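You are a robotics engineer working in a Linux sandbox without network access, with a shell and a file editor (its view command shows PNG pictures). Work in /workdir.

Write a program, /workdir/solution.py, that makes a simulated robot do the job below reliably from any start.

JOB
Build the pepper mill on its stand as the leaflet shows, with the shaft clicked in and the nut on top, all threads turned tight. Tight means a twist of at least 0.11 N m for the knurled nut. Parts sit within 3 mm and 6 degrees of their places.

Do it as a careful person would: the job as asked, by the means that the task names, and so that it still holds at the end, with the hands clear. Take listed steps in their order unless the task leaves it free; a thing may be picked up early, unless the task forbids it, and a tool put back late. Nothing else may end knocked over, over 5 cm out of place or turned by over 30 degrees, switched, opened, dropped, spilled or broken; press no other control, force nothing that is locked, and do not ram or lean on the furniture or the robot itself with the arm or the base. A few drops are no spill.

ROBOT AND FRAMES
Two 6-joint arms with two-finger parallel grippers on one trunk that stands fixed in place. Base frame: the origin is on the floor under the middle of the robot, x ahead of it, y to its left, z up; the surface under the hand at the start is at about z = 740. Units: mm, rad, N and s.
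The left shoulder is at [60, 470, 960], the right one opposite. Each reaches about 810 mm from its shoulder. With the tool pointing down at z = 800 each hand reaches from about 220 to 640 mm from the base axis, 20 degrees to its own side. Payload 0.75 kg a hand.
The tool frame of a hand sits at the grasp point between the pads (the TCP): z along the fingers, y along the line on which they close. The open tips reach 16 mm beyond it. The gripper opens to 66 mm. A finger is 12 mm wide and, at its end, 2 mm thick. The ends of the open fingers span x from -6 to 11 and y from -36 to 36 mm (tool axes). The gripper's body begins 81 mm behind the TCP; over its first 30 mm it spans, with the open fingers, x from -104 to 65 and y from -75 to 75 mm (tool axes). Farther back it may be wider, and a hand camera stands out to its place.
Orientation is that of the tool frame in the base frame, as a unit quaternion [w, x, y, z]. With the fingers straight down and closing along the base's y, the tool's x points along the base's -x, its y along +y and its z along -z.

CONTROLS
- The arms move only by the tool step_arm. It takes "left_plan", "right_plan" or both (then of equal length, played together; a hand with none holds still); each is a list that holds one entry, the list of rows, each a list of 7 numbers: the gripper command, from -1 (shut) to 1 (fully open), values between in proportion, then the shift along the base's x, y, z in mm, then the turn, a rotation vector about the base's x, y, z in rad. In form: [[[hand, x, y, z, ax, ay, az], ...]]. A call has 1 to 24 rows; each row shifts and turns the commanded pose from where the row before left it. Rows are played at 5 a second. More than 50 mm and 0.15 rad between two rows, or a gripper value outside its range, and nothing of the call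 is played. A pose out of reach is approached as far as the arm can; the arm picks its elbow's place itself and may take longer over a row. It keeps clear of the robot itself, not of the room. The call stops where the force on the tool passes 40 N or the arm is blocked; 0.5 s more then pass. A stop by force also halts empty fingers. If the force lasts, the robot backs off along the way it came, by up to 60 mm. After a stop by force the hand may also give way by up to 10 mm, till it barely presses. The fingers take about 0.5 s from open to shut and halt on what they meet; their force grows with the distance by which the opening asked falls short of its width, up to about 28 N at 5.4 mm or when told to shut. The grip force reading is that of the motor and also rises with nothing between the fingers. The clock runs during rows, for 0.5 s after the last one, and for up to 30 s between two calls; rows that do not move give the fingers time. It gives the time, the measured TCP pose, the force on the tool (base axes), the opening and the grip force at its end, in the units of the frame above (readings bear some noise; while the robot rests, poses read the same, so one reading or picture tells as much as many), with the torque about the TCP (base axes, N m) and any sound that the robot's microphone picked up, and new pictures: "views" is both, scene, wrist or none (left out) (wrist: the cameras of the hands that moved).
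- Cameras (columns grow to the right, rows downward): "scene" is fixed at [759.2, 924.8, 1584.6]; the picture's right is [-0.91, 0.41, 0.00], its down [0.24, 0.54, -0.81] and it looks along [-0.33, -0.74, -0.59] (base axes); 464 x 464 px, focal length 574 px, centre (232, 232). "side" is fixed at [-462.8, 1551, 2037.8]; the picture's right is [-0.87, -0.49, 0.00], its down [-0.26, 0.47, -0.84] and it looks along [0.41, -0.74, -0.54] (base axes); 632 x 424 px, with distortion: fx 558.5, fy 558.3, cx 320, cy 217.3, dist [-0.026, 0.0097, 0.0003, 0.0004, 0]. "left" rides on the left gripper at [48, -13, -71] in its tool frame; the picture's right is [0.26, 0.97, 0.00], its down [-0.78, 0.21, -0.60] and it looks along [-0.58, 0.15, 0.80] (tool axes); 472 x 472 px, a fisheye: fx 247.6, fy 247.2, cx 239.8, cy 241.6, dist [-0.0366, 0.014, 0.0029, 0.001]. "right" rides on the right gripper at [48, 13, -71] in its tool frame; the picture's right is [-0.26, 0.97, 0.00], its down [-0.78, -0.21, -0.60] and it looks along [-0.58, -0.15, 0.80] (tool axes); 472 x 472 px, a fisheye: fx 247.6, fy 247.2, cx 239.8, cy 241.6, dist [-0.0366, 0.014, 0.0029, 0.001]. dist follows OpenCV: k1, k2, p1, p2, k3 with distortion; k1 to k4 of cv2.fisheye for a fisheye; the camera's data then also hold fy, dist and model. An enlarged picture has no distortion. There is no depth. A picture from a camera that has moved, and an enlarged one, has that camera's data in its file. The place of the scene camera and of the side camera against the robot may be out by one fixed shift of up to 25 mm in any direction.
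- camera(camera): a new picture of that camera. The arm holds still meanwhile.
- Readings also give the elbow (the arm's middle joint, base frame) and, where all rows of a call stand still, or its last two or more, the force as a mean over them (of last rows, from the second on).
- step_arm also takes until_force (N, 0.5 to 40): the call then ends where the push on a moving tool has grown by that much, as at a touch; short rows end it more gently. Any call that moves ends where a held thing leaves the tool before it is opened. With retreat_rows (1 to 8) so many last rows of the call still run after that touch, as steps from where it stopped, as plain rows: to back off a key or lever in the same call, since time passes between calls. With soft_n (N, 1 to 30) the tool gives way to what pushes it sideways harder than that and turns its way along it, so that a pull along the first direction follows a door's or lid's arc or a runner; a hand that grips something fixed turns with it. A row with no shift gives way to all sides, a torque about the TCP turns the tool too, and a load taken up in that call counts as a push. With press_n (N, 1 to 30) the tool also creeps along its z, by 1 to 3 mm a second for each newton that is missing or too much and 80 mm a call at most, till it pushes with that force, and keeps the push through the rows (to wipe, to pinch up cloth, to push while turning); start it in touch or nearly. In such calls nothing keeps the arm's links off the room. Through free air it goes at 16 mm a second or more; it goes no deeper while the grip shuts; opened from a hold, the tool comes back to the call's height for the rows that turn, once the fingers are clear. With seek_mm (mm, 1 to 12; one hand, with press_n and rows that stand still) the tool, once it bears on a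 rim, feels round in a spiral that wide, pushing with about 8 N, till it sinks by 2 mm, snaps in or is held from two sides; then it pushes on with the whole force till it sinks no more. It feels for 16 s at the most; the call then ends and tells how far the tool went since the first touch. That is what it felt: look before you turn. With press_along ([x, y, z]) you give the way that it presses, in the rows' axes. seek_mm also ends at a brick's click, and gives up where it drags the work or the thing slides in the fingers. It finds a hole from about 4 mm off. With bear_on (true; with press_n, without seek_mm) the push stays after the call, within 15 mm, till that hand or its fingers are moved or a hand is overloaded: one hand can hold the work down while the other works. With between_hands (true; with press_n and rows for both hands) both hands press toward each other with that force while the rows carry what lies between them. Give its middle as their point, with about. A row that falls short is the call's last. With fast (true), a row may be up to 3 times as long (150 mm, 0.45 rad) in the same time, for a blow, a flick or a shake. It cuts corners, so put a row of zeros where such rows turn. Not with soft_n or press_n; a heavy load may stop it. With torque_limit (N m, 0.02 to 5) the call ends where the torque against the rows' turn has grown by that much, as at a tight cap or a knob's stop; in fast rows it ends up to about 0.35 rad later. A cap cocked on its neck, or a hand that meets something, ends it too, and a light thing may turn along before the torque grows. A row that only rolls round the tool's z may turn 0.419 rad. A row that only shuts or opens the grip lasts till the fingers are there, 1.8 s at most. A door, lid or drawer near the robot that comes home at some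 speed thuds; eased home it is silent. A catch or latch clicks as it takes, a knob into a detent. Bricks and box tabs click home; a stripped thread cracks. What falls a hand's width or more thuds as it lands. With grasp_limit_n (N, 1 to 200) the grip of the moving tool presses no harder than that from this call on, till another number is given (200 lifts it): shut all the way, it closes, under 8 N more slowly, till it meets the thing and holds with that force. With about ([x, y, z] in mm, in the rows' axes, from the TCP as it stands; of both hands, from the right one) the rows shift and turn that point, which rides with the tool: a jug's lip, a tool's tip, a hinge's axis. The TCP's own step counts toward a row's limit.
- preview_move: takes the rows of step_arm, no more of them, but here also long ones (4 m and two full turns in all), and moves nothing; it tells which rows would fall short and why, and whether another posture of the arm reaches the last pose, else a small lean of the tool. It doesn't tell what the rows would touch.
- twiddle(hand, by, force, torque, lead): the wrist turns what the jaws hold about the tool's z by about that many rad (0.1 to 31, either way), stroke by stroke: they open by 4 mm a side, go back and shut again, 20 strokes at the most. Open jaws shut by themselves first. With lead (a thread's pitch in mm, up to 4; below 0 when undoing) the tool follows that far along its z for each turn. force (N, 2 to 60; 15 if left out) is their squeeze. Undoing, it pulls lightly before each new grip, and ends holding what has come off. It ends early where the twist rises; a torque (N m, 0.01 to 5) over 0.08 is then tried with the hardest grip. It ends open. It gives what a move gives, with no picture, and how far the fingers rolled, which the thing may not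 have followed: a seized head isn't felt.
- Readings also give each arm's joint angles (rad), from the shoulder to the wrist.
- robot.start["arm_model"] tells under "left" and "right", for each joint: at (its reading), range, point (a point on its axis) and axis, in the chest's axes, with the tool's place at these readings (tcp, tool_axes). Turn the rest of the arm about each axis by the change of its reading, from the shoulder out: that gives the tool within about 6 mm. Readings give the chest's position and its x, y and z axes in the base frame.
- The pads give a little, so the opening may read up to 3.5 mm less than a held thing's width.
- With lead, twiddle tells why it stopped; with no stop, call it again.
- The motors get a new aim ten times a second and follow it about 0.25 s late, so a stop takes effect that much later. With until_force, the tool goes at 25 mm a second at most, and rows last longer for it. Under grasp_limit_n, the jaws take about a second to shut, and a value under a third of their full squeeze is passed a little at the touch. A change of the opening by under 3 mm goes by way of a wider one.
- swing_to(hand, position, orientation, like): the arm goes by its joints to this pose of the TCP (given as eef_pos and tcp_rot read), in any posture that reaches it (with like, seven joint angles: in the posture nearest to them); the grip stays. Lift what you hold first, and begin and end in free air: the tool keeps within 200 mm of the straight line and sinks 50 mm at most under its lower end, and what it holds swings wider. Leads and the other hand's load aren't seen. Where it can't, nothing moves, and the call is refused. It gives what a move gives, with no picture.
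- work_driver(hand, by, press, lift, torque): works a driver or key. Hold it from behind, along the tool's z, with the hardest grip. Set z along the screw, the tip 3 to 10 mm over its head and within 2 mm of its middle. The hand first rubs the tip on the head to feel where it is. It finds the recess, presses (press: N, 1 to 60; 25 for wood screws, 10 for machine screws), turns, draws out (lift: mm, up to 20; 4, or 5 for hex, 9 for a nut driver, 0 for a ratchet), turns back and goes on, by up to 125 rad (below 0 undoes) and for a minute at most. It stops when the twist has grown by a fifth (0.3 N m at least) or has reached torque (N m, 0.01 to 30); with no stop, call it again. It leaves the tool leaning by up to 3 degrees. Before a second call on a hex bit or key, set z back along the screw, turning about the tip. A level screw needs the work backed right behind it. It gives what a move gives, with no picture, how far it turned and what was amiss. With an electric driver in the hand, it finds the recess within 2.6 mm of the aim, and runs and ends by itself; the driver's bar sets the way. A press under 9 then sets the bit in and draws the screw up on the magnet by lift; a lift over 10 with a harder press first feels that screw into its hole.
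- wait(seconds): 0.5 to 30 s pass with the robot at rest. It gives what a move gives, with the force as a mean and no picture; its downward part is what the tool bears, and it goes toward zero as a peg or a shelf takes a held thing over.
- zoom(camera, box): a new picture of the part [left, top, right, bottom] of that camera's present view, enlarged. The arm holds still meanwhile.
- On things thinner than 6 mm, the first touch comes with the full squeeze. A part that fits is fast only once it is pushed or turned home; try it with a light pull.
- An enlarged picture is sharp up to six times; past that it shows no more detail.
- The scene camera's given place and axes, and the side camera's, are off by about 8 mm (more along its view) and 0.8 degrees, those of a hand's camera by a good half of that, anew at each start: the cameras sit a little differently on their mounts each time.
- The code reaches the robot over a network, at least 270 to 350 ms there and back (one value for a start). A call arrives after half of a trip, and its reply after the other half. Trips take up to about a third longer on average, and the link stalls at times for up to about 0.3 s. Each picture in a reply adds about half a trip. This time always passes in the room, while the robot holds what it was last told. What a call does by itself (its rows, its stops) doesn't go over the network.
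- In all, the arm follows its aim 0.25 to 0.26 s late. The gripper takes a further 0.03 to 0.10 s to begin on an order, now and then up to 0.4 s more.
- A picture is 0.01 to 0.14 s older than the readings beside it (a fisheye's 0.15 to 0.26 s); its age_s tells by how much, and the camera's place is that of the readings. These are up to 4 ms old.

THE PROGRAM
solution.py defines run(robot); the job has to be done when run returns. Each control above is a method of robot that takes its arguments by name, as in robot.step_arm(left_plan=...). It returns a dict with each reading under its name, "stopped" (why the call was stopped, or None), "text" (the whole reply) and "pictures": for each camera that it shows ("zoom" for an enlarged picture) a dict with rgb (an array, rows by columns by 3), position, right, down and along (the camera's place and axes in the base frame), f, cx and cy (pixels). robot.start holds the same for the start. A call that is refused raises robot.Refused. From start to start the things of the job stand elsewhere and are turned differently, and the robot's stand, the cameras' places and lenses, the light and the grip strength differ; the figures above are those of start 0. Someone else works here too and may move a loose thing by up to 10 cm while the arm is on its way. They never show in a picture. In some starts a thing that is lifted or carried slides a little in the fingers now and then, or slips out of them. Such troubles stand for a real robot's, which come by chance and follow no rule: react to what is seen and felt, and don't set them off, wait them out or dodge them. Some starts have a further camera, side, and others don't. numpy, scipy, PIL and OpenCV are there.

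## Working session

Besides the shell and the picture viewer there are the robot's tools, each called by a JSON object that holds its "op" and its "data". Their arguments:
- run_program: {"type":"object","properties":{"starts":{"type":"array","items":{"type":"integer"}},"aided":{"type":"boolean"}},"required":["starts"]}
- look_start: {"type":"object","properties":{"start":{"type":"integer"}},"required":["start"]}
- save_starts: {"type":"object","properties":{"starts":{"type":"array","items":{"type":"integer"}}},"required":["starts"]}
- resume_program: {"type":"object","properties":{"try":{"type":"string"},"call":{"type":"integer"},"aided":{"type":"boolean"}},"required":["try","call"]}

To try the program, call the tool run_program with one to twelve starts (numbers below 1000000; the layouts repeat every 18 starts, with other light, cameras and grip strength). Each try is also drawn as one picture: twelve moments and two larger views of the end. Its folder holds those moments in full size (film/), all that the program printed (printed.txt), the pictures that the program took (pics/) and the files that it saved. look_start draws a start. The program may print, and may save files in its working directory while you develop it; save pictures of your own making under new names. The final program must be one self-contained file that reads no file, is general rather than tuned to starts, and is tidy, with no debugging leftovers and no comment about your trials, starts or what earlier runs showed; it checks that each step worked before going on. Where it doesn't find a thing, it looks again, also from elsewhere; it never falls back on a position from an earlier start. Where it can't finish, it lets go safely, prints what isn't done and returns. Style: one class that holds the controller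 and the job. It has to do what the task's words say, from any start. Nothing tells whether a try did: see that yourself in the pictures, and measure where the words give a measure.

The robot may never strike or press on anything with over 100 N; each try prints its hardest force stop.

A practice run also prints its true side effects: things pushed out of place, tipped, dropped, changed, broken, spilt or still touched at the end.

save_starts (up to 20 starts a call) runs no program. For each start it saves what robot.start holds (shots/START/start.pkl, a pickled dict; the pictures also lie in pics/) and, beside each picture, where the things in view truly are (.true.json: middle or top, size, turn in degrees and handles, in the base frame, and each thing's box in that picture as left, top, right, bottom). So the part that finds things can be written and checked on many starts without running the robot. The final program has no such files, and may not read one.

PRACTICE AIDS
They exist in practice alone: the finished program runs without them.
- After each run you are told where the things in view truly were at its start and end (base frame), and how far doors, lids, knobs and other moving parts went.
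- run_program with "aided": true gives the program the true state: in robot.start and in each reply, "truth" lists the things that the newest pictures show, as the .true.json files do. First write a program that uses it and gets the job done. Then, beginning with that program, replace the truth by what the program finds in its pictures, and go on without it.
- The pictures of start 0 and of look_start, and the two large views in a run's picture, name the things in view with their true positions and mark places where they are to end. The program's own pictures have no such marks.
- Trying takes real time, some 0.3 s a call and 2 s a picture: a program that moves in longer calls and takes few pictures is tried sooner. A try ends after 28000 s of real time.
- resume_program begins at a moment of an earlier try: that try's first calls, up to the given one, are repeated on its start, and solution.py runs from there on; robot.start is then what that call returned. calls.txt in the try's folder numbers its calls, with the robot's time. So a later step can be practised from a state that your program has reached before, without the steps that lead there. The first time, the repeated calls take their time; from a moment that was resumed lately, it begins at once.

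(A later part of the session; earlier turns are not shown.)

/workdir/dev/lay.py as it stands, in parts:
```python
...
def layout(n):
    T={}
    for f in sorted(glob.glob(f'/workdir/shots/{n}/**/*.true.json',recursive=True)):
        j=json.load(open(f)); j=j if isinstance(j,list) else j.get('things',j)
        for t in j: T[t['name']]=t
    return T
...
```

```bash
cd /workdir; cat src/o_pick.py src/p_put.py; cat dev/devrun.py dev/lib.py dev/seq.py dev/fits.py dev/lay.py; cat solution.py
```

```text
    # -------------------------------------------------------------- taking a part

    def viewpoints(self, hand, point, distance):
        """Poses of the hand from which its camera sees the point: (cost, pose, direction to the camera)."""
        eye = self.eye(hand)
        ways = [(hand_turn(heading, lean), eye[:3, :3] @ [0, -np.sin(off), np.cos(off)])
                for heading in RING[::4] for lean in (0, 20, 42) for off in (0, 0.45)]
        tools = np.array([shift(*(point - apply(turn, eye[:3, 3] + distance * ray))) @ turn for turn, ray in ways])
        costs = self.costs(hand, [tools], MAX_OPENING)
        travel = np.abs(self.joints_for(hand, tools, 1) - self.joints(hand)).sum(1)
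        return costs + 0.3 * np.nan_to_num(travel), tools, unit((tools @ eye)[:, :3, 3] - point)

    def close_views(self, points, margin, hands=HANDS):
        """Two enlarged pictures of these points, a slanting one and one from another side."""
        points = np.reshape(points, (-1, 3))
        middle, views, first = points.mean(0), [], None
        self.open_hands()
        for _ in range(2):
            options = []
            for hand, distance in itertools.product(hands, (170, 220, 300)):
                costs, tools, towards = self.viewpoints(hand, middle, distance)
                if first is None:
                    costs += 12 * np.abs(towards[:, 2] - 0.72)
                else:
                    costs += 20 * np.abs(np.arccos(np.clip(towards @ first, -1, 1)) - 0.75) ** 2
                    costs += 10 * np.maximum(0.72 - towards[:, 2], 0)
                for k in np.argsort(costs)[:6]:
                    sight = middle + towards[k] * np.arange(45, distance - 30, 6)[:, None]
                    blocked = 6 * (self.distance(sight) < 8).any()
                    options.append((costs[k] + distance / 40 + blocked, hand, tools[k], towards[k]))
            cost, hand, tool, first = min(options, key=lambda option: option[0])
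            if not np.isfinite(cost):
                raise Trouble("no close view of %.0f, %.0f" % tuple(middle[:2]))
            hands = [hand]
            self.take_turn(hand)
            self.travel(hand, tool)
            views.append(self.look(hand, points, margin))
        return views

    def open_hands(self):
        for hand in HANDS:
            if self.grip[hand] < 1 and not (self.held and self.held.hand == hand):
                self.set_jaws(hand, MAX_OPENING)

    def inspect(self, name, hands=HANDS):
        """Measures a loose part from near by. Gives how well it matched."""
        shape, frame = SHAPES[name], self.places[name]
        spot = middle_of(shape, frame)
        views = self.close_views(spot, shape.radius + (25 if name != "stand" else 0), hands)
        frame = measure(name, frame, views)
        score = evidence(shape, frame, views)
        for view in views:
            view["fit"] = (name, frame)
        self.places[name] = frame
        self.table_level = TABLE + 2.5 * at_rest(shape, frame)
        return score

    def pick(self, name, plan):
        """Takes a part in the planned grip and lifts it."""
        hand, shape = plan.hand, SHAPES[name]
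        self.take_turn(hand)
        frame = self.places[name]
        self.travel(hand, backed_off(name, frame @ plan.grip, HOVER))
        view = self.look(hand, middle_of(shape, frame), shape.radius + 12)
        frame, _ = fit(shape, frame, [view], near(frame, (2, 2, 0.7), 0.02), (2.5, 1.8, 1.2, 0.8, 0.5, 0.4))
        self.say("pick", name, "moved", gap(self.places[name], frame), evidence(shape, frame, [view]))
        view["fit"] = (name, frame)
        tool = frame @ plan.grip
        self.set_jaws(hand, opening_for(name))
        self.line(hand, backed_off(name, tool, 22 if name == "shaft" else shape.height / 2 + 12))
        self.line(hand, backed_off(name, tool, 2), 7)
        self.settle(hand, tool, 1.0, tries=4)
        self.where(hand, "at grip", tool)
        self.set_jaws(hand, 0)
        self.where(hand, "shut", tool)
        self.held = SimpleNamespace(hand=hand, name=name, frame=inverse(self.tool(hand)) @ frame @ plan.upright)
        self.line(hand, shift(z=45) @ self.tool(hand))
        self.where(hand, "lifted")
        del self.places[name]

    def fit_held(self, view):
        """Measures how the part lies in the fingers. Gives how well it matched."""
        name, before = self.held.name, view["tool"] @ self.held.frame
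        shape = SHAPES[name]
        frame, share = fit(shape, before, [view], near(before, (1.5, 1.5, 0.7), 0.012),
                           (2.5, 1.8, 1.2, 0.8, 0.5, 0.4, 0.3), slack=0.0003)
        self.say("in hand", name, gap(before, frame) * [1, 1, 1, 57, 57, 57], "%.2f %.2f" % (share, evidence(shape, frame, [view])))
        view["before"] = before
        view["fit"] = [(name, frame)]
        self.held.frame = inverse(view["tool"]) @ frame
        return share

    def see_held(self):
        shape = SHAPES[self.held.name]
        return self.fit_held(self.look(self.held.hand, middle_of(shape, self.held_pose()), shape.radius + 8))
    # -------------------------------------------------------------- putting a part in its place

    def seats(self, name):
        """The poses in which the part sits in its place, one for each way it may be turned."""
        base = self.places["stand" if name == "shaft" else "shaft"] @ shift(z=SEATS[name])
        return base @ spin(2, RING[::16 if name in KEYED else 2])

    def held_pose(self):
        return self.tool(self.held.hand) @ self.held.frame

    def tool_for(self, frame):
        """The pose of the hand that puts the held part at this pose."""
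        return frame @ inverse(self.held.frame)

    def hold_at(self, frame, within):
        return self.settle(self.held.hand, self.tool_for(frame), within, self.held.frame[:3, 3])

    def best_target(self, targets, rise):
        costs = self.put_costs(self.held.hand, self.held.name, self.tool_for(targets), rise)
        if not np.isfinite(costs.min()):
            raise Trouble("the %s cannot be set down in this grip" % self.held.name)
        return costs.argmin()

    def blockers(self, frame):
        return [(SCREEN if self.held.name == "shaft" else SHAPES[self.held.name], frame)]

    def lookouts(self, hover, points):
        """Two poses of the hand near the hover from which the held part hides none of the points."""
        hand, name = self.held.hand, self.held.name
        offsets = sorted(ball(110, 0, 7), key=np.linalg.norm)
        frames = np.array([shift(*offset) @ hover for offset in offsets if np.linalg.norm(offset) > SHAPES[name].radius])
        tools, found = self.tool_for(frames), []
        usable = self.costs(hand, [tools], self.opening(hand))
        for frame, tool in zip(frames[usable < 14], tools[usable < 14]):
            view = dict(self.lens[hand], tool=tool, frame=tool @ self.eye(hand), opening=self.opening(hand),
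                        blockers=self.blockers(frame))
            if all(np.linalg.norm(gap(tool, other)) > 34 for other in found) and in_sight(view, points).all():
                found.append(tool)
            if len(found) == 2:
                return found[::-1]
        raise Trouble("no view past the " + name)

    def sight(self, hover, shape, base, height, radius):
        """Looks past the held part at the shape's top from two sides, and corrects where the mill stands."""
        hand, views = self.held.hand, []
        rim = apply(self.places[base], revolved(np.array([[radius], [radius / 2]]), height, RING[::4]).reshape(-1, 3))
        for tool in self.lookouts(hover, rim):
            if views:
                self.line(hand, tool)
            else:
                self.travel(hand, tool)
                self.see_held()
            views.append(self.look(hand, rim, 6))
            views[-1]["blockers"] = self.blockers(views[-1]["tool"] @ self.held.frame)
        before = self.places[base]
        shifts = ball(5, 3, 0.4)
        frame = shift(*shifts[sweep(shape, before, [shrunk(v, rim[0], 0.25) for v in views], shifts).argmax()]) @ before
        frame, share = fit(shape, frame, views, near(before, 5, np.array([0.0005, 0.0005, 0.01])),
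                           (0.8, 0.6, 0.4, 0.3, 0.2, 0.2), slack=0.0005)
        self.say("sight", gap(before, frame) * [1, 1, 1, 57, 57, 57], "%.2f %.2f" % (share, evidence(shape, frame, views)))
        for view in views:
            view["fit"] = [(shape, frame)]
        for name in ["stand"] + self.built:
            self.places[name] = frame @ inverse(before) @ self.places[name]

    def over(self, seat):
        """How high the held part is above this pose."""
        return self.held_pose()[2, 3] - seat[2, 3]

    def stir(self, goal, radius, twist=0.0):
        """Leads the part round the goal on a spiral that widens and closes again."""
        share = np.linspace(0, 1, 23)
        spiral = revolved(radius * np.minimum(1.6 * np.sin(np.pi * share), 1), 0, 5 * np.pi * share)
        poses = [shift(*spot) @ goal @ spin(2, twist * np.sin(2 * np.pi * k)) for spot, k in zip(spiral, share)]
        self.follow(self.held.hand, self.tool_for(np.array(poses)), False)

    def lower(self, seat, height, stride, twist=0.0):
        """Lowers the part to this height over its seat, and works it round where it catches."""
        goal = shift(z=height) @ seat
        self.line(self.held.hand, self.tool_for(goal), stride, False)
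        self.report("lower %.0f" % height, seat)
        for radius in (1.5, 3, 4.5):
            if self.over(goal) < 2.5:
                break
            self.stir(goal, radius, twist)
            self.report("stirred", seat)
        return self.over(goal) < 2.5

    def let_go(self):
        """Opens the fingers a little and draws them back."""
        hand, name = self.held.hand, self.held.name
        self.line(hand, self.tool(hand), free=False)
        self.places[name], self.held = self.held_pose(), None
        self.set_jaws(hand, self.opening(hand) + 10)
        self.line(hand, self.tool(hand) @ shift(z=-45), 9)

    def set_shaft(self):
        hand = self.held.hand
        way = self.best_target(self.seats("shaft"), 40)
        self.sight(shift(z=30) @ self.seats("shaft")[way], SHAPES["stand"], "stand", 22, 13)
        seat = self.seats("shaft")[way]
        self.line(hand, self.tool_for(shift(z=18) @ seat), 8)
        self.hold_at(shift(z=13) @ seat, 0.6)
        self.lower(seat, 3, 2, 0.06)
        for depth in (5, 10, 15):
            self.line(hand, self.tool_for(shift(z=-depth) @ seat), 2, False)
            self.report("press", seat)
            if "snap" in self.reading["text"]:
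                break
        self.let_go()
        self.places["shaft"] = seat

    def thread(self, name):
        hand, shaft = self.held.hand, SHAPES["shaft"]
        rise = shaft.height - SEATS[name]
        way = self.best_target(self.seats(name), rise + 10)
        self.sight(shift(z=rise + 10) @ self.seats(name)[way], TIP, "shaft", shaft.height, 7)
        seat = self.seats(name)[way]
        self.line(hand, self.tool_for(shift(z=rise + 8) @ seat), 8)
        self.hold_at(shift(z=rise + 3) @ seat, 0.5)
        self.report("above", seat)
        self.lower(seat, rise - 6, 2)
        self.lower(seat, rise - 12, 2)
        self.lower(seat, rise - 21, 2, 0.08 * (name in KEYED))
        self.lower(seat, 12, 10)
        self.hold_at(shift(z=8) @ seat, 0.8)
        self.line(hand, self.tool_for(shift(z=-4) @ seat), 2, False)
        self.report("down", seat)
        self.stir(shift(z=-4) @ seat, 3)
        self.report("home", seat)
        self.let_go()
from lib import *
class Dev(PepperMill):
    def __init__(s,robot,ck=None):
        s.log=[]; s.truth={t['name']:t for t in robot.start.get('truth',[])}; s.out=open('log.txt','w',buffering=1); s.t0=time.time(); s.n=0
        if ck: s.robot=robot; s.reading=robot.start; s.restore(ck)
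        else: super().__init__(robot)
    def say(s,*a): print('[%d %.0fs]'%(s.n,s.reading['time_s']),*a,file=s.out)
    def call(s,control,**kw):
        try: r=super().call(control,**kw); s.n+=1
        except Trouble as e: s.n+=1; s.say('REFUSED',control,e,np.round(kw.get('position',0)),np.round(kw.get('like',0),2),s.joints('left'),s.joints('right')); raise
        for t in r.get('truth',[]) or []: s.truth[t['name']]=t
        if r.get('stopped'): s.say('STOPPED',control,r['stopped'])
        if 'left_eef_pos' in r:
            extra=[l for l in r['text'].split('\n') if not l.startswith(('left_','right_','time_s','chest','left joints','right joints'))]
            if extra: s.say(control,extra)
        return r
    def look(s,*a,**kw):
        v=super().look(*a,**kw); v['truth']=dict(s.truth); v['n']=s.n; s.log.append(v); return v
    def dump(s):
        pickle.dump(dict(views=s.log,errors=s.errors,mount=s.mount),open('log.pkl','wb')); s.say('real',time.time()-s.t0,'cpu',time.process_time())
    def state(s):
        return {k:v for k,v in s.__dict__.items() if k not in('robot','out','log','t0','reading')}
    def checkpoint(s,name):
        pickle.dump(s.state(),open(name+'.ck','wb')); s.say('CHECKPOINT',name)
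    def restore(s,path):
        s.__dict__.update(pickle.load(open(path,'rb')))
    def T(s,name): return np.array(s.truth[name]['centre'])
    def where(s,h,tag='',goal=None):
        t=s.tool(h); r=s.reading
        s.say(tag,h,t[:3,3].round(1),'' if goal is None else (gap(goal,t)*[1,1,1,57.3,57.3,57.3]).round(1),'F',r[h+'_force'],'M',r[h+'_torque'],'o',r[h+'_opening'],r[h+'_grip_force'])
    def report(s,tag,seat):
        n=s.held.name; h=s.held.hand; t=s.truth.get(TN[n]); sh=s.truth.get('mill shaft'); tr=''
        if t: tr='true %s tilt %s yaw %s'%(np.array(t['centre'])-[0,0,SHAPES[n].height/2]-(np.array(s.truth['mill stand']['centre'])+[0,0,1+(0 if n=='shaft' else SEATS[n])]),t['tilt'],t['yaw'])
        s.say(tag,n,(gap(seat,s.held_pose())*[1,1,1,57.3,57.3,57.3]).round(1),'F',s.reading[h+'_force'],'o',s.reading[h+'_opening'],tr)
    def quick(s,run='013'):
        st=os.getcwd().split('_start')[-1]; S=pickle.load(open(f'/workdir/runs/{run}_start{st}/ready.ck','rb'))
        for k in('errors','wood','ground','places'): setattr(s,k,S[k])
        s.bias=np.median([apply(F,[0,0,SHAPES[n].height/2])-s.T(TN[n]) for n,F in s.places.items() if TN[n] in s.truth],axis=0)*[1,1,0]
        for n in s.places:
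            if n not in('shaft','stand'): s.places[n]=shift(*middle_of(SHAPES[n],s.places[n])[:2],TABLE+5)
        for hand in HANDS:
            s.play(hand,[shift(z=max(0,SAFE_HEIGHT+20-s.aim[hand][2,3]))@s.aim[hand]]); s.park(hand)
    def cheat(s,n):
        if n not in('shaft','stand') and TN[n] in s.truth: s.places[n]=shift(*(s.T(TN[n])+s.bias)[:2],TABLE+5)
    def err(s,n,F=None):
        F=s.places[n] if F is None else F; t=s.truth[TN[n]]
        return '%s e%s lean %.1f/%s'%(n,(apply(F,[0,0,SHAPES[n].height/2])-t['centre']).round(1),lean_of(F),t['tilt'])
TN={'stand':'mill stand','shaft':'mill shaft','ring':'grinding ring','spring':'mill spring','foot':'mill foot','band':'mill band','waist':'mill waist','window':'mill window','shoulder':'mill shoulder','bush':'guide bush','plate':'drive plate','head':'mill head','nut':'knurled nut'}
import sys,pickle,time,glob,os,json
sys.path.insert(0,'/workdir/dev')
for _f in sorted(glob.glob('/workdir/src/*.py')): pass
exec(compile(''.join(open(_f).read() for _f in sorted(glob.glob('/workdir/src/*.py'))),'/workdir/mill.py','exec'))
open('/workdir/mill.py','w').write(''.join(open(_f).read() for _f in sorted(glob.glob('/workdir/src/*.py'))))
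from sheet import sheet
np.set_printoptions(precision=2,suppress=True,linewidth=200)
import sys; sys.path.insert(0,'/workdir/dev')
from devrun import *
import traceback
def sequence(d,names):
        for n in names:
            if not d.held:
                d.cheat(n); s=d.inspect(n); d.say('=====',d.err(n),'score %.2f'%s)
                rise=40 if n=='shaft' else 230-SEATS[n]
                plan=d.plan_carry(n,d.places[n],d.seats(n),rise)
                d.say('plan %.1f'%plan.cost,plan.hand,plan.grip[:3,3],'lean %.0f'%(180-lean_of(plan.grip)))
                if not np.isfinite(plan.cost): break
                d.pick(n,plan); d.see_held()
                d.checkpoint('held_'+n)
            h=d.held.hand
            if n=='nut': break
            d.set_shaft() if n=='shaft' else d.thread(n)
            d.built.append(n)
            v=d.look(h,middle_of(SHAPES[n],d.places[n]),40); v['fit']=[(n,d.places[n])]
            d.say('left',[(k,d.truth[TN[k]]['centre'],d.truth[TN[k]]['tilt']) for k in ['stand']+d.built[-2:]])
            d.checkpoint('put_'+n)
from prof import *
# fits.py run cols size idx... : views with their fitted shapes
V=pickle.load(open(f'runs/{sys.argv[1]}/log.pkl','rb'))['views']
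cols=int(sys.argv[2]); size=int(sys.argv[3]); idx=[]
for a in sys.argv[4:]: idx+=list(range(len(V)))[slice(*[int(x) if x else None for x in a.split(':')])] if ':' in a else [int(a)]
ims=[]
for i in idx:
    v=V[i]; im=np.ascontiguousarray((255*(v['rgb']/255.)**.8).astype(np.uint8))
    fits=v.get('fit',[]); fits=[fits] if isinstance(fits,tuple) else fits
    for n,F in fits: draw(v,SHAPES[n] if isinstance(n,str) else n,F,im=im)
    cv2.putText(im,'%d %s'%(i,v.get('n','')),(4,18),0,.6,(255,255,0),1); ims.append(im)
sheet(ims,'v/a.png',cols,size)
import json,glob,sys,numpy as np
def layout(n):
    T={}
    for f in sorted(glob.glob(f'/workdir/shots/{n}/**/*.true.json',recursive=True)):
        j=json.load(open(f)); j=j if isinstance(j,list) else j.get('things',j)
        for t in j: T[t['name']]=t
    return T
if __name__=='__main__':
  for n in range(18):
    T=layout(n); c=T['mill stand']['centre']
    d=[np.hypot(c[0]-60,c[1]-s*470) for s in(1,-1)]
    print(n,'stand',c[:2],'d L/R %.0f %.0f'%tuple(d),'|',' '.join('%s(%d,%d%s)'%(k.split()[-1][:4],*t['centre'][:2],'' if t['tilt']<2 else ',t%d'%t['tilt']) for k,t in T.items() if 'tilt' in t and k.split()[-1] in('shaft','ring','spring','foot','band','waist','window','shoulder','bush','plate','head','nut')))
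import sys; sys.path.insert(0,'/workdir/dev')
from seq import *
def run(robot):
    d=Dev(robot)
    try:
        d.quick()
        for h in HANDS:
            d.swing(h,TOUR[9])
            for o in (66,44,24,12,5):
                d.set_jaws(h,o); d.look(h); d.look(h,apply(d.tool(h),[8,0,-8]),32)
    except Exception: d.say(traceback.format_exc())
    finally: d.dump()
```

View /workdir/start0/pics/000_scene.png

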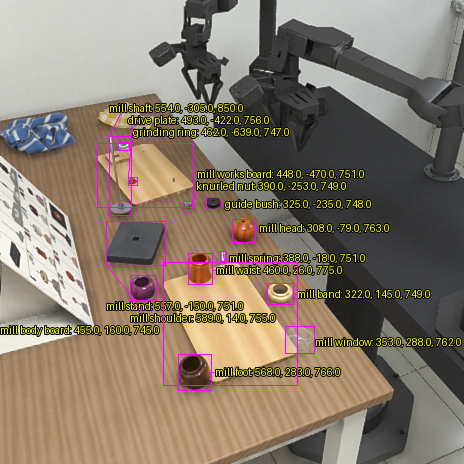

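```bash
cd /workdir; ls runs; cut -c1-210 runs/019_start16/log.txt | head -120; cat dev/t_id.py
```

```text
002_start13
003_start9
004_start9
005_start5
005_start9
006_start9
008_start0
008_start1
008_start11
008_start13
008_start14
008_start16
008_start2
008_start4
008_start5
008_start7
008_start8
008_start9
009_start9
010_start9
011_start9
012_start9
013_start0
013_start1
013_start11
013_start16
013_start5
013_start7
013_start8
013_start9
014_start1
014_start11
014_start16
014_start7
014_start8
014_start9
015_start0
015_start9
016_start0
017_start16
017_start9
018_start9
019_start16
019_start9
020_start9
[19 27s] ===== shaft e[ 0.9  1.2 -1.4] lean 0.8/0 score 0.39
[19 27s] plan 3.3 right [ 5.87 -0.   49.79] lean 42
[22 33s] pick shaft moved [-0.03  0.26 -0.23  0.01 -0.01  0.21] 0.4192265783037458
[26 40s] at grip right [ 321.5 -479.7  797.9] [-0.1  0.5 -0.3 -0.2 -0.   0. ] F [3.9, 1.7, 1.4] M [-0.13, 0.25, 0.0] o 30.1 0.1
[27 41s] shut right [ 321.  -480.2  797.7] [-0.6  0.1 -0.5 -0.1  0.1 -0.3] F [3.0, 1.1, 1.3] M [-0.01, -0.02, 0.04] o 4.2 32.6
[28 43s] lifted right [ 320.1 -480.   840.9]  F [0.3, -0.8, -7.1] M [0.09, -0.28, 0.04] o 4.2 33.6
[29 43s] in hand shaft [-0.17  0.43  0.05  1.05 -0.23  1.02] 0.85 0.26
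[29 43s] CHECKPOINT held_shaft
[33 49s] in hand shaft [ 0.21 -0.38  0.03 -0.12 -0.18  0.42] 0.93 0.30
[36 52s] sight [-0.11  0.02 -1.25  0.01  0.   -0.29] 0.83 0.16
[44 64s] lower 3 shaft [ 0.7  1.3  8.6  0.3 -0.  -0.1] F [-4.7, -7.9, 9.0] o 4.2 true [3. 3. 9.] tilt 2 yaw 91.0
[45 70s] stirred shaft [-0.4  0.7  3.   0.1  0.4 -0.4] F [-7.4, -7.3, 2.1] o 4.2 true [2. 3. 4.] tilt 2 yaw 92.0
[46 72s] step_arm ['heard: snap']
[46 72s] press shaft [-0.3  0.3 -0.8  0.1 -0.4  0.6] F [-5.5, -12.5, 12.6] o 4.2 true [0. 1. 0.] tilt 0 yaw 92.0
[50 77s] left [('stand', [368.0, 14.0, 751.0], 0), ('shaft', [368.0, 14.0, 862.0], 0)]
[50 77s] CHECKPOINT put_shaft
[55 85s] ===== ring e[2.5 0.2 0.4] lean 0.1/0 score 0.40
[55 85s] plan 6.1 right [-4.22  4.22 19.66] lean 44
[57 88s] pick ring moved [-0.42 -0.02 -0.65 -0.01  0.03  0.  ] 0.38545702174752056
[61 95s] at grip right [ 335.9 -142.7  758.9] [ 0.6  0.  -0.3  0.1 -0.2 -0.2] F [-3.3, -2.7, 4.2] M [-0.06, 0.27, 0.06] o 47.9 0.0
[62 96s] shut right [ 335.9 -142.9  758.2] [ 0.6 -0.2 -1.  -0.1 -0.2  0.1] F [-8.0, -6.4, 4.0] M [0.13, -0.23, -0.21] o 30.4 33.0
[63 98s] lifted right [ 336.3 -143.7  800.8]  F [10.2, 7.3, -7.0] M [0.14, -0.24, -0.13] o 30.4 33.6
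[64 98s] in hand ring [ 0.78 -0.12 -0.14  0.11 -0.55  0.01] 0.82 0.39
[64 98s] CHECKPOINT held_ring
[66 101s] in hand ring [ 0.15 -0.19  0.21 -0.39 -0.36  0.  ] 0.88 0.37
[69 104s] sight [ 0.73  0.62  0.94  0.   -0.    0.25] 0.74 0.25
[77 114s] above ring [ -0.3   0.4 205.9  -0.1   0.2   0.1] F [6.8, 7.2, -2.8] o 30.4 true [  0.   2. 206.] tilt 1 yaw 109.0
[78 116s] lower 198 ring [  0.3   0.3 200.3   0.2  -0.3   0.1] F [4.9, 4.7, 3.4] o 30.4 true [  1.   2. 200.] tilt 1 yaw 109.0
[79 118s] lower 192 ring [ -0.7   0.3 190.8   0.2   0.1   0.1] F [2.9, 2.6, 4.0] o 30.4 true [  0.   2. 190.] tilt 1 yaw 109.0
[80 120s] lower 183 ring [ -0.7   0.3 183.6   0.2   0.1   0. ] F [1.9, 2.4, 4.3] o 30.4 true [  0.   2. 183.] tilt 1 yaw 109.0
[81 125s] lower 12 ring [-1.1 -0.1 11.7 -0.   0.2  0.1] F [-8.1, -8.6, 2.2] o 30.4 true [ 0.  2. 12.] tilt 1 yaw 109.0
[84 130s] down ring [ 0.2  0.1 -1.2  0.1  0.  -0.1] F [-10.5, -11.5, 7.5] o 30.4 true [ 1.  2. -1.] tilt 3 yaw 109.0
[85 135s] home ring [ 0.2  0.1 -1.3  0.3 -0.   0.2] F [2.0, 2.5, 1.1] o 30.4 true [ 1.  2. -1.] tilt 3 yaw 109.0
[89 140s] left [('stand', [368.0, 14.0, 751.0], 0), ('shaft', [368.0, 14.0, 862.0], 0), ('ring', [369.0, 15.0, 773.0], 0)]
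[89 140s] CHECKPOINT put_ring
[94 147s] ===== spring e[ 2.5  0.1 -0.7] lean 0.5/0 score 0.31
[94 147s] plan 6.0 right [-5.97 -0.   20.46] lean 44
[96 151s] pick spring moved [ 1.38  0.53 -2.69  0.02 -0.12  0.  ] 0.2884369172911713
[100 158s] at grip right [ 396.9 -139.2  757.5] [-0.4  0.8  0.6  0.4 -0.  -0. ] F [-0.7, -0.9, 3.6] M [0.07, 0.03, 0.12] o 26.9 0.0
[101 159s] shut right [ 396.8 -141.   757.4] [-0.5 -1.   0.5 -0.2  0.  -0.3] F [-1.2, -0.9, 7.1] M [0.29, 0.85, -0.07] o 10.8 33.2
[102 161s] lifted right [ 395.8 -142.6  799.8]  F [4.2, 7.6, -7.3] M [0.21, 0.07, 0.21] o 10.8 32.5
[103 161s] in hand spring [-1.15 -0.89 -0.33  0.08 -0.13  0.01] 0.81 0.09
[103 161s] CHECKPOINT held_spring
[107 169s] in hand spring [ 0.7   0.04  0.03  0.04  0.03 -0.  ] 0.80 0.06
[110 172s] sight [-0.06 -0.07  0.36 -0.01  0.01 -0.21] 0.72 0.26
[116 180s] above spring [ -0.2   0.2 192.4  -0.2  -0.    0.3] F [8.9, 9.0, -1.1] o 10.8 true [ -1.    1.  195.5] tilt 6 yaw 44.0
[117 182s] lower 184 spring [ -0.5  -0.2 183.6  -0.   -0.3   0.3] F [5.0, 3.9, 2.9] o 10.8 true [ -1.    1.  187.5] tilt 6 yaw 44.0
[118 184s] lower 178 spring [ -1.1  -0.3 176.2  -0.1   0.    0.2] F [-0.6, 1.1, 3.3] o 10.8 true [ -1.    1.  179.5] tilt 6 yaw 44.0
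[119 186s] lower 169 spring [ -0.7  -0.1 168.3   0.    0.2   0.3] F [2.9, 1.4, 5.5] o 10.8 true [ -1.    1.  171.5] tilt 6 yaw 44.0
[120 190s] step_arm ['heard: pop']
[120 190s] lower 12 spring [-0.4 -0.9 11.8 -0.1  0.1 -0.2] F [-0.1, -1.5, 4.0] o 10.8 true [ 0.   0.  15.5] tilt 4 yaw 43.0
[122 193s] down spring [ 0.8  0.4 -3.4 -0.1  0.1 -0. ] F [-8.2, -11.1, 4.5] o 10.8 true [ 1.   1.  -0.5] tilt 4 yaw 44.0
[123 199s] home spring [ 0.5  0.4 -3.2  0.1  0.1 -0. ] F [-3.8, -3.0, -0.1] o 10.8 true [0.  1.  0.5] tilt 4 yaw 43.0
[127 204s] left [('stand', [368.0, 14.0, 751.0], 0), ('ring', [368.0, 15.0, 774.0], 0), ('spring', [369.0, 15.0, 792.0], 0)]
[127 204s] CHECKPOINT put_spring
[135 216s] ===== foot e[ 3.9 -2.2 -2.2] lean 0.1/0 score 0.22
[135 216s] plan 4.6 left [ 5.51 -2.28 25.26] lean 44
[137 220s] pick foot moved [-0.07  0.44 -0.25  0.   -0.01  0.  ] 0.4030226760023222
[142 228s] at grip left [578.6 210.9 761.7] [ 0.3 -0.7 -0.6 -0.1  0.2  0.2] F [-9.7, 8.7, 4.9] M [-0.19, -0.06, -0.21] o 66.1 0.1
[143 230s] shut left [578.9 210.8 761.9] [ 0.6 -0.9 -0.3 -0.1  0.1  0.1] F [-5.5, 5.0, 3.3] M [-0.18, 0.05, -0.08] o 53.2 33.0
[144 232s] lifted left [578.8 210.3 805.3]  F [10.1, -8.0, -6.0] M [-0.19, -0.07, -0.23] o 53.2 33.2
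[145 232s] in hand foot [ 0.59 -2.2   1.5   0.09 -0.4  -0.  ] 0.81 0.36
[145 232s] CHECKPOINT held_foot
[149 240s] in hand foot [-0.12 -0.07 -0.31  0.01  0.12  0.  ] 0.74 0.36
[152 243s] sight [-5.61 -0.34 -0.01 -0.    0.   -0.  ] 0.31 0.11
[160 254s] above foot [ -0.1  -0.3 207.7  -0.3  -0.2   0.2] F [-0.7, 0.1, -5.3] o 53.2 true [ -4.    2.  209.5] tilt 1 yaw -133.0
[161 256s] lower 198 foot [ -0.1  -0.1 196.2   0.   -0.    0.1] F [0.5, -0.7, 3.3] o 53.2 true [ -3.    2.  197.5] tilt 1 yaw -133.0
[162 257s] lower 192 foot [  0.3  -0.3 191.4  -0.    0.1   0.1] F [3.6, -1.7, 4.3] o 53.2 true [ -3.    1.  192.5] tilt 1 yaw -133.0
[163 260s] lower 183 foot [ -0.6   0.3 181.4   0.2   0.    0.2] F [3.3, -1.6, 4.7] o 53.2 true [ -4.    2.  183.5] tilt 1 yaw -133.0
[164 264s] lower 12 foot [ 1.6 -0.9 13.9 -0.1 -0.4  0.3] F [-2.3, 3.1, 4.0] o 53.2 true [-2.   0.  15.5] tilt 1 yaw -133.0
[171 273s] down foot [ 0.6 -0.4 -2.8 -0.  -0.2  0. ] F [-3.7, 5.2, 6.6] o 53.2 true [-3.   1.  -1.5] tilt 1 yaw -133.0
[172 279s] step_arm ['heard: snap']
[172 279s] home foot [ 1.   0.2 -2.8  0.1 -0.1 -0.1] F [-7.5, 6.4, 4.4] o 53.2 true [-2.   1.  -1.5] tilt 1 yaw -133.0
[176 284s] left [('stand', [368.0, 14.0, 751.0], 0), ('spring', [369.0, 14.0, 791.0], 0), ('foot', [367.0, 15.0, 787.0], 0)]
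[176 284s] CHECKPOINT put_foot
[181 290s] ===== band e[ 2.3 -2.4 -2.1] lean 0.1/0 score 0.36
[181 290s] plan 7.9 left [ 5.51  2.28 18.26] lean 44
[183 293s] pick band moved [-0.44  0.54 -0.    0.    0.   -0.  ] 0.3856077051874417
[186 298s] at grip left [596.4  65.3 756. ] [-0.2  0.7  0.3  0.3  0.3 -0. ] F [-13.9, 7.6, 5.3] M [0.08, 0.19, -0.19] o 66.1 0.1
[187 300s] shut left [598.   64.3 757.2] [ 1.4 -0.3  1.5 -0.1 -0.1  0.2] F [-1.1, 1.1, 3.1] M [0.08, 0.22, -0.27] o 52.1 32.5
[188 302s] lifted left [597.5  65.  800.6]  F [15.2, -9.1, -6.6] M [-0.11, -0.2, 0.2] o 52.1 33.0
[189 302s] in hand band [ 1.18 -1.59  1.6  -0.51 -0.08 -0.  ] 0.75 0.39
[189 302s] CHECKPOINT held_band
[192 306s] in hand band [ 0.   -0.    0.08 -0.1  -0.05 -0.  ] 0.74 0.37
[195 309s] sight [ 0.6   1.39  3.95 -0.    0.   -0.07] 0.29 0.07
[200 316s] above band [  0.2   0.3 171.2  -0.   -0.    0.1] F [2.3, -1.8, -4.8] o 52.1 true [ -3.    3.  176.5] tilt 1 yaw 162.0
[201 318s] lower 162 band [  0.2   0.2 160.9   0.4   0.2   0. ] F [0.7, 0.3, 3.3] o 52.1 true [ -3.    3.  166.5] tilt 1 yaw 162.0
[202 320s] lower 156 band [  0.3   0.  159.3   0.1   0.   -0.2] F [8.0, -7.2, 3.2] o 52.1 true [ -3.    3.  164.5] tilt 1 yaw 162.0
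[203 326s] stirred band [  1.7   0.3 156.7   0.   -0.1  -0.2] F [-11.7, 10.2, -2.2] o 52.1 true [ -1.    3.  161.5] tilt 1 yaw 162.0
[204 328s] lower 147 band [  1.2   0.8 149.3   0.   -0.2  -0. ] F [4.6, -2.6, 3.5] o 52.1 true [ -2.    4.  154.5] tilt 1 yaw 162.0
[205 332s] lower 12 band [-0.2  1.9 11.5  0.2 -0.   0. ] F [3.1, -2.0, 3.0] o 52.1 true [-3.   4.  16.5] tilt 1 yaw 162.0
[207 335s] down band [-0.3 -0.  -3.2  0.1 -0.  -0.1] F [2.6, -1.6, 2.9] o 52.1 true [-3.   2.   2.5] tilt 1 yaw 162.0
[208 341s] home band [ 1.   0.7 -3.6 -0.2 -0.1 -0.2] F [-9.3, 7.8, 2.1] o 52.1 true [-2.   3.   1.5] tilt 0 yaw 162.0
[212 346s] left [('stand', [368.0, 14.0, 751.0], 0), ('foot', [367.0, 16.0, 787.0], 0), ('band', [366.0, 17.0, 812.0], 0)]
[212 346s] CHECKPOINT put_band
[222 361s] ===== waist e[ 2.8 -0.9 -2.5] lean 0.2/0 score 0.37
[222 361s] plan 4.8 right [-5.59  2.32 23.58] lean 46
[226 369s] pick waist moved [-0.51 -0.29 -0.29  0.   -0.    0.  ] 0.4340622957087745
[229 375s] at grip right [592.4 -82.5 760.3] [-0.8 -0.5 -0.5 -0.2  0.4 -0.1] F [-12.1, -7.1, 5.6] M [-0.01, 0.19, 0.23] o 66.1 0.0
[230 377s] shut right [593.5 -81.5 760.5] [ 0.4  0.4 -0.3 -0.1  0.2  0. ] F [-13.0, -6.3, 4.7] M [0.03, -0.16, -0.23] o 45.1 32.9
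[231 379s] lifted right [592.8 -82.  803.1]  F [14.3, 8.0, -6.9] M [0.04, -0.16, -0.19] o 45.1 32.9
[232 379s] in hand waist [-0.35  1.64 -2.21  1.61  0.42 -0.01] 0.51 0.16
[232 379s] CHECKPOINT held_waist
[235 383s] in hand waist [-0.37  0.22 -0.53  0.28  0.23 -0.  ] 0.47 0.15
[238 386s] sight [-5.18 -1.34  2.13 -0.    0.   -0.04] 0.10 0.03
[246 397s] above waist [ -0.3  -1.5 154.1  -0.5   0.2  -0. ] F [-9.5, -9.8, -2.2] o 45.1 true [ -9.  -1. 165.] tilt 3 yaw 161.0
[247 399s] lower 148 waist [  1.4  -0.1 149.   -0.3  -0.3  -0.1] F [2.7, 0.4, 4.4] o 45.1 true [ -7.   1. 160.] tilt 3 yaw 161.0
[248 401s] lower 142 waist [  0.9  -0.5 142.3  -0.2  -0.3  -0. ] F [3.9, 1.8, 4.0] o 45.1 true [ -8.   0. 153.] tilt 3 yaw 161.0
[249 403s] lower 133 waist [  1.8   0.4 131.7  -0.3  -0.2  -0.3] F [-3.3, -2.5, 1.2] o 45.1 true [ -7.   1. 143.] tilt 3 yaw 161.0
[250 406s] lower 12 waist [ 0.8  0.7 12.4 -0.  -0.1 -0.1] F [1.8, 0.3, 3.6] o 45.1 true [-8.  1. 23.] tilt 2 yaw 161.0
[254 412s] down waist [-0.1 -0.7 -4.6 -0.3 -0.1  0.2] F [1.6, 0.6, 2.9] o 45.1 true [-8.  0.  6.] tilt 3 yaw 161.0
[255 418s] home waist [ 0.9  0.1 -4.8  0.2 -0.2  0.1] F [2.2, 2.8, -0.9] o 45.1 true [-8.  1.  6.] tilt 2 yaw 161.0
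[259 423s] left [('stand', [368.0, 14.0, 751.0], 0), ('band', [366.0, 16.0, 812.0], 0), ('waist', [360.0, 13.0, 844.0], 8)]
[259 423s] CHECKPOINT put_waist
[267 436s] ===== window e[ 5.3 -1.6 -2.2] lean 0.2/0 score 0.18
[267 436s] plan 3.3 left [ 3.36 -5.03 19.58] lean 46
[269 441s] pick window moved [-2.59 -0.43 -0.29 -0.02  0.01  0.  ] 0.29388437010234614
[274 448s] at grip left [491.3 404.6 765.1] [-0.4  0.2 -1.4  0.   0.2 -0. ] F [0.1, -0.8, -4.5] M [0.06, -0.07, 0.1] o 66.1 0.0
[275 450s] shut left [492.7 405.3 765.7] [ 1.   0.9 -0.8 -0.1 -0.   0.4] F [8.2, 2.4, -0.7] M [-0.22, 0.15, -0.15] o 51.1 33.4
[276 452s] lifted left [492.1 405.7 809.1]  F [11.0, 1.7, -5.9] M [0.14, -0.2, 0.25] o 51.1 33.3
from t_loc import *
ORDER=["ring","bush","plate","shoulder","head","waist","band","foot","stand","shaft","window","nut","spring"]
for st in sys.argv[2:]:
    V=load(f'runs/{sys.argv[1]}_start{st}/log.pkl')[:34]; t=time.process_time(); g=table_map(V); t1=time.process_time(); sp=list(likely_spots(V[22:],g))+g.middles; T=V[-1]['truth']; o=[]
    found=identify(ORDER,sp,V,[]); M=share_out(found)
    for n,tn in TN.items():
        c=np.array(T[tn]['centre']); dist=lambda s:np.linalg.norm((apply(s.frame,[0,0,SHAPES[n].height/2])-c)[:2])
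        other=max([s.score for s in found if s.name==n and dist(s)>15]+[0])
        o.append('%s %s%s'%(n[:4],'NONE' if n not in M else ('%.2f'%M[n].score if dist(M[n])<15 else 'WRONG%.2f/%d(%.2f)'%(M[n].score,dist(M[n]),max([s.score for s in found if s.name==n and dist(s)<15]+[0]))),'(%.2f)'%other if other else ''))
    print(st,len(sp),'%.0f+%.0fs'%(t1-t,time.process_time()-t1),' '.join(o),flush=True)
```

```bash
cd /workdir; python3 dev/lay.py; python3 -c "
import sys; sys.path.insert(0,'dev')
from lay import *
T=layout(0)
for k in ('knurled nut','mill stand','mill head','drive plate'): print(T[k])
print(list(T))
"
```

```text
0 stand [557.0, -150.0] d L/R 795 591 | ring(462,-639) spri(388,-18) foot(568,283,t13) band(322,145) wais(460,26) wind(353,288,t18) shou(589,14) bush(325,-235) plat(493,-422) head(308,-79) shaf(554,-305) nut(390,-253)
1 stand [379.0, -143.0] d L/R 691 457 | ring(319,-363,t39) spri(262,-175) foot(367,237) band(343,-21) wais(516,-133) wind(450,366,t18) shou(531,106,t16) bush(429,-393) plat(453,-285) head(558,246,t16) shaf(310,-464) nut(266,-358)
2 stand [520.0, -49.0] d L/R 694 624 | ring(357,-31) spri(529,-185) foot(564,73) band(375,149,t15) wais(323,248) wind(491,388) shou(318,388) bush(398,-159) plat(618,-338) head(467,170) shaf(422,-556) nut(523,-227)
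3 stand [510.0, 46.0] d L/R 618 685 | ring(372,19) spri(460,-447) foot(591,309) band(497,549) wais(313,132) wind(308,440) shou(491,173) bush(384,-407) plat(296,-243) head(410,252) shaf(329,-125) nut(534,-83)
4 stand [505.0, 27.0] d L/R 628 667 | ring(587,-222) spri(562,-403) foot(530,523,t16) band(310,152) wais(308,448) wind(595,434) shou(384,457) bush(367,-303) plat(508,-103) head(556,307,t22) shaf(586,-110) nut(469,-429)
5 stand [552.0, 4.0] d L/R 678 683 | ring(503,-308) spri(414,-404) foot(592,325) band(529,506) wais(332,85) wind(464,342) shou(323,342) bush(315,-131) plat(286,-208) head(320,247) shaf(483,-544,t96) nut(428,-162)
6 stand [582.0, -17.0] d L/R 714 691 | ring(587,-392) spri(500,-539) foot(493,304) band(314,369) wais(494,394) wind(330,186) shou(312,-3) bush(326,-505) plat(485,-310) head(587,308) shaf(498,-201) nut(308,-150)
7 stand [448.0, 75.0] d L/R 554 669 | ring(360,-72) spri(647,-283) foot(441,593) band(458,378) wais(557,240,t14) wind(633,549) shou(535,324) bush(637,-69) plat(589,-265) head(636,115) shaf(271,-139,t108) nut(628,-363)
8 stand [359.0, -121.0] d L/R 662 460 | ring(559,-496) spri(265,-334) foot(523,293,t17) band(535,-12) wais(273,89) wind(342,281) shou(427,297) bush(460,-263,t31) plat(424,-374) head(505,173) shaf(387,-558) nut(539,-329,t180)
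9 stand [356.0, -65.0] d L/R 611 502 | ring(317,-310) spri(427,-538) foot(501,439) band(306,141) wais(389,98,t19) wind(594,165) shou(589,299) bush(563,-151) plat(465,-201) head(593,56) shaf(587,-365) nut(392,30)
10 stand [363.0, 36.0] d L/R 529 590 | ring(484,-244) spri(326,-331) foot(559,448,t17) band(470,497) wais(521,-29) wind(320,303) shou(382,551) bush(579,-209) plat(320,-383) head(341,396,t13) shaf(327,-205) nut(402,151)
11 stand [439.0, 19.0] d L/R 589 619 | ring(562,-156) spri(570,-394,t90) foot(396,491) band(602,300,t13) wais(594,-58) wind(597,408,t13) shou(319,215) bush(454,-489) plat(487,-256) head(319,374) shaf(479,-140) nut(405,-287)
12 stand [553.0, 77.0] d L/R 630 736 | ring(350,-31) spri(435,-22) foot(591,226) band(432,392) wais(344,110) wind(585,392) shou(465,251,t20) bush(494,-284) plat(300,-297) head(320,442) shaf(556,-404) nut(362,-253)
13 stand [581.0, -103.0] d L/R 774 637 | ring(390,-404) spri(317,-354) foot(365,232) band(316,-3) wais(596,297) wind(594,178,t17) shou(352,-156) bush(325,-539) plat(341,-235) head(469,225) shaf(592,-531) nut(587,-378,t180)
14 stand [371.0, 41.0] d L/R 530 598 | ring(407,-401) spri(585,-379) foot(496,362) band(314,267) wais(437,165) wind(587,442) shou(586,270) bush(544,-157,t31) plat(459,-398) head(439,278) shaf(313,-209) nut(432,-131)
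15 stand [464.0, 58.0] d L/R 577 665 | ring(304,-453) spri(405,-112) foot(567,421,t13) band(343,329,t13) wais(573,221) wind(471,498) shou(325,-84) bush(288,-211) plat(350,-195) head(310,206) shaf(426,-321) nut(399,-216)
16 stand [368.0, 14.0] d L/R 550 574 | ring(327,-141) spri(401,-143) foot(580,216) band(597,61) wais(593,-75) wind(488,400) shou(444,251) bush(572,-522) plat(513,-296,t42) head(324,233) shaf(316,-482) nut(439,-242)
17 stand [471.0, 14.0] d L/R 614 635 | ring(567,-453) spri(519,-267) foot(390,506) band(314,13) wais(540,140,t13) wind(330,341) shou(392,235) bush(324,-414) plat(576,-214) head(522,269) shaf(334,-148) nut(460,108)
{'name': 'knurled nut', 'centre': [390.0, -253.0, 749.0], 'size': [22.0, 22.0, 18.0], 'yaw': 12.0, 'tilt': 0, 'foot_top_z': [740.0, 758.0]}
{'name': 'mill stand', 'centre': [557.0, -150.0, 751.0], 'size': [140.0, 110.0, 22.0], 'yaw': -121.0, 'tilt': 0, 'foot_top_z': [740.0, 762.0], 'box': [288, 208, 329, 232]}
{'name': 'mill head', 'centre': [308.0, -79.0, 763.0], 'size': [56.0, 56.0, 46.0], 'yaw': -95.0, 'tilt': 0, 'foot_top_z': [740.0, 785.0], 'box': [356, 236, 361, 251]}
{'name': 'drive plate', 'centre': [493.0, -422.0, 756.0], 'size': [26.0, 26.0, 12.0], 'yaw': -123.0, 'tilt': 0, 'foot_top_z': [750.0, 762.0]}
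['mill stand', 'grinding ring', 'mill spring', 'mill foot', 'mill band', 'mill waist', 'mill window', 'mill shoulder', 'guide bush', 'drive plate', 'mill head', 'mill shaft', 'knurled nut', 'mill body board', 'mill works board']
```

```bash
cd /workdir; cat dev/t_hand.py dev/t_tip.py dev/t_conf2.py; grep -h " shut " runs/01[5-9]*/log.txt | cut -c1-30,100-200 | awk '{print $(NF-1)}' | tr '\n' ' '; cut -c1-220 runs/019_start9/log.txt | grep -n -i -B3 -A6 "stopped" | head -60; cat runs/020_start9/calls.txt | head -20; free -m
```

```text
from prof import *
ims=[]
for run in sys.argv[1:]:
  V=pickle.load(open(f'runs/{run}/log.pkl','rb'))['views']; last=None
  for i,v in enumerate(V):
    if 'before' not in v: continue
    for k in [k for k in v if not isinstance(k,str)]: del v[k]
    n=v['fit'][0][0]; sh=SHAPES[n]
    if last!=n: rel=inverse(v['tool'])@v['before']
    last=n; before=v['tool']@rel; t=time.process_time()
    ev,F=refit(sh,tipped(sh,before,[]),[v],near(before,(2,2,1.5),.02),4,3)
    g=gap(rel,inverse(v['tool'])@F)*[1,1,1,57,57,57]
    print(i,n,v['hand'],'tool-frame',g.round(1),'ev %.2f'%ev,'lean %.1f'%lean_of(F),v['truth'].get({'ring':'grinding ring','bush':'guide bush','plate':'drive plate','nut':'knurled nut'}.get(n,'mill '+n),{}).get('tilt'),'%.2fs'%(time.process_time()-t))
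    ims.append(draw(v,sh,F))
sheet(ims,'v/a.png',7,270)
from prof import *
V=pickle.load(open('runs/019_start16/log.pkl','rb'))['views']
idx=[i for i,v in enumerate(V) if 'blockers' in v][2:]
F0=V[idx[0]]['fit'][0][1]
for a,b in zip(idx[::2],idx[1::2]):
    views=[V[a],V[b]]
    for v in views:
        for k in [k for k in v if not isinstance(k,str)]: del v[k]
    for off in([0,0,0],[2,2,1],[-3,-1,-1]):
        F1=shift(*off)@F0; ev,F=refit(TIP,[F1],views,near(F1,(3,3,2),np.array([.0005,.0005,.01])),6,3); print(gap(F0,F)[:3].round(1),'%.2f'%ev,end=' | ')
    print(a)
import pickle,numpy as np
np.set_printoptions(precision=2,suppress=True)
R=pickle.load(open('/tmp/confa.pkl','rb'))+pickle.load(open('/tmp/confb.pkl','rb'))
for m in dict.fromkeys(r['true'] for r in R):
    print(m,end=' ')
    for n in dict.fromkeys([m]+[r['true'] for r in R if r['model']==m]):
        X=[r for r in R if r['model']==m and r['true']==n]; c=np.array([r['col'] for r in X]); e=np.array([r['e'] for r in X])
        if n==m: print('e',e,'col',c.mean(0),'+-',c.std(0),end='\n     ')
        else: print(n,'%.2f'%e.max(),c.mean(0),end='; ')
    print()
4.4 4.3 4.4 4.2 4.3 4.2 30.4 10.8 53.2 52.1 45.1 51.1 54.6 37.8 4.3 0.0 10.9 53.7 66-[153 261s] lifted left [505.2 441.4 806.6]  F [9.5, 1.9, -6.6] M [0.21, -0.16, 0.2] o 54.9 0.0
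67-[154 261s] in hand foot [ 1.45 -0.75 -1.09  1.44  1.02  0.  ] 0.13 0.05
68-[154 261s] CHECKPOINT held_foot
69:[155 262s] STOPPED swing_to stopped (left hand): the held thing left the tool; the commanded pose is now the measured one
70:[155 262s] swing_to ['stopped (left hand): the held thing left the tool; the commanded pose is now the measured one']
71-[155 262s] Traceback (most recent call last):
72-  File "solution.py", line 8, in run
73-    sequence(d,SEATS)
74-    ~~~~~~~~^^^^^^^^^
75-  File "/workdir/dev/seq.py", line 16, in sequence
76-    d.set_shaft() if n=='shaft' else d.thread(n)
--
82-    self.travel(hand, tool)
83-    ~~~~~~~~~~~^^^^^^^^^^^^
84-  File "/workdir/mill.py", line 1453, in travel
85:    raise Trouble("the arm was stopped on its way")
86:lib.Trouble: the arm was stopped on its way
87-
88-[155 262s] real 367.52772283554077 cpu 10.684734813
1 1.1 s step_arm
2 2.6 s swing_to
3 4.0 s swing_to
4 5.0 s step_arm
5 6.6 s swing_to
6 8.1 s swing_to
7 9.8 s swing_to
8 11.1 s step_arm
9 11.4 s camera
10 11.8 s zoom
11 13.4 s step_arm
12 13.7 s camera
13 14.2 s zoom
14 15.8 s step_arm
15 16.1 s camera
16 16.5 s zoom
17 17.9 s step_arm
18 18.2 s camera
19 18.7 s zoom
20 20.3 s step_arm
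               total        used        free      shared  buff/cache   available
Mem:            3984         312        3730          13         132        3672
Swap:              0           0           0
```

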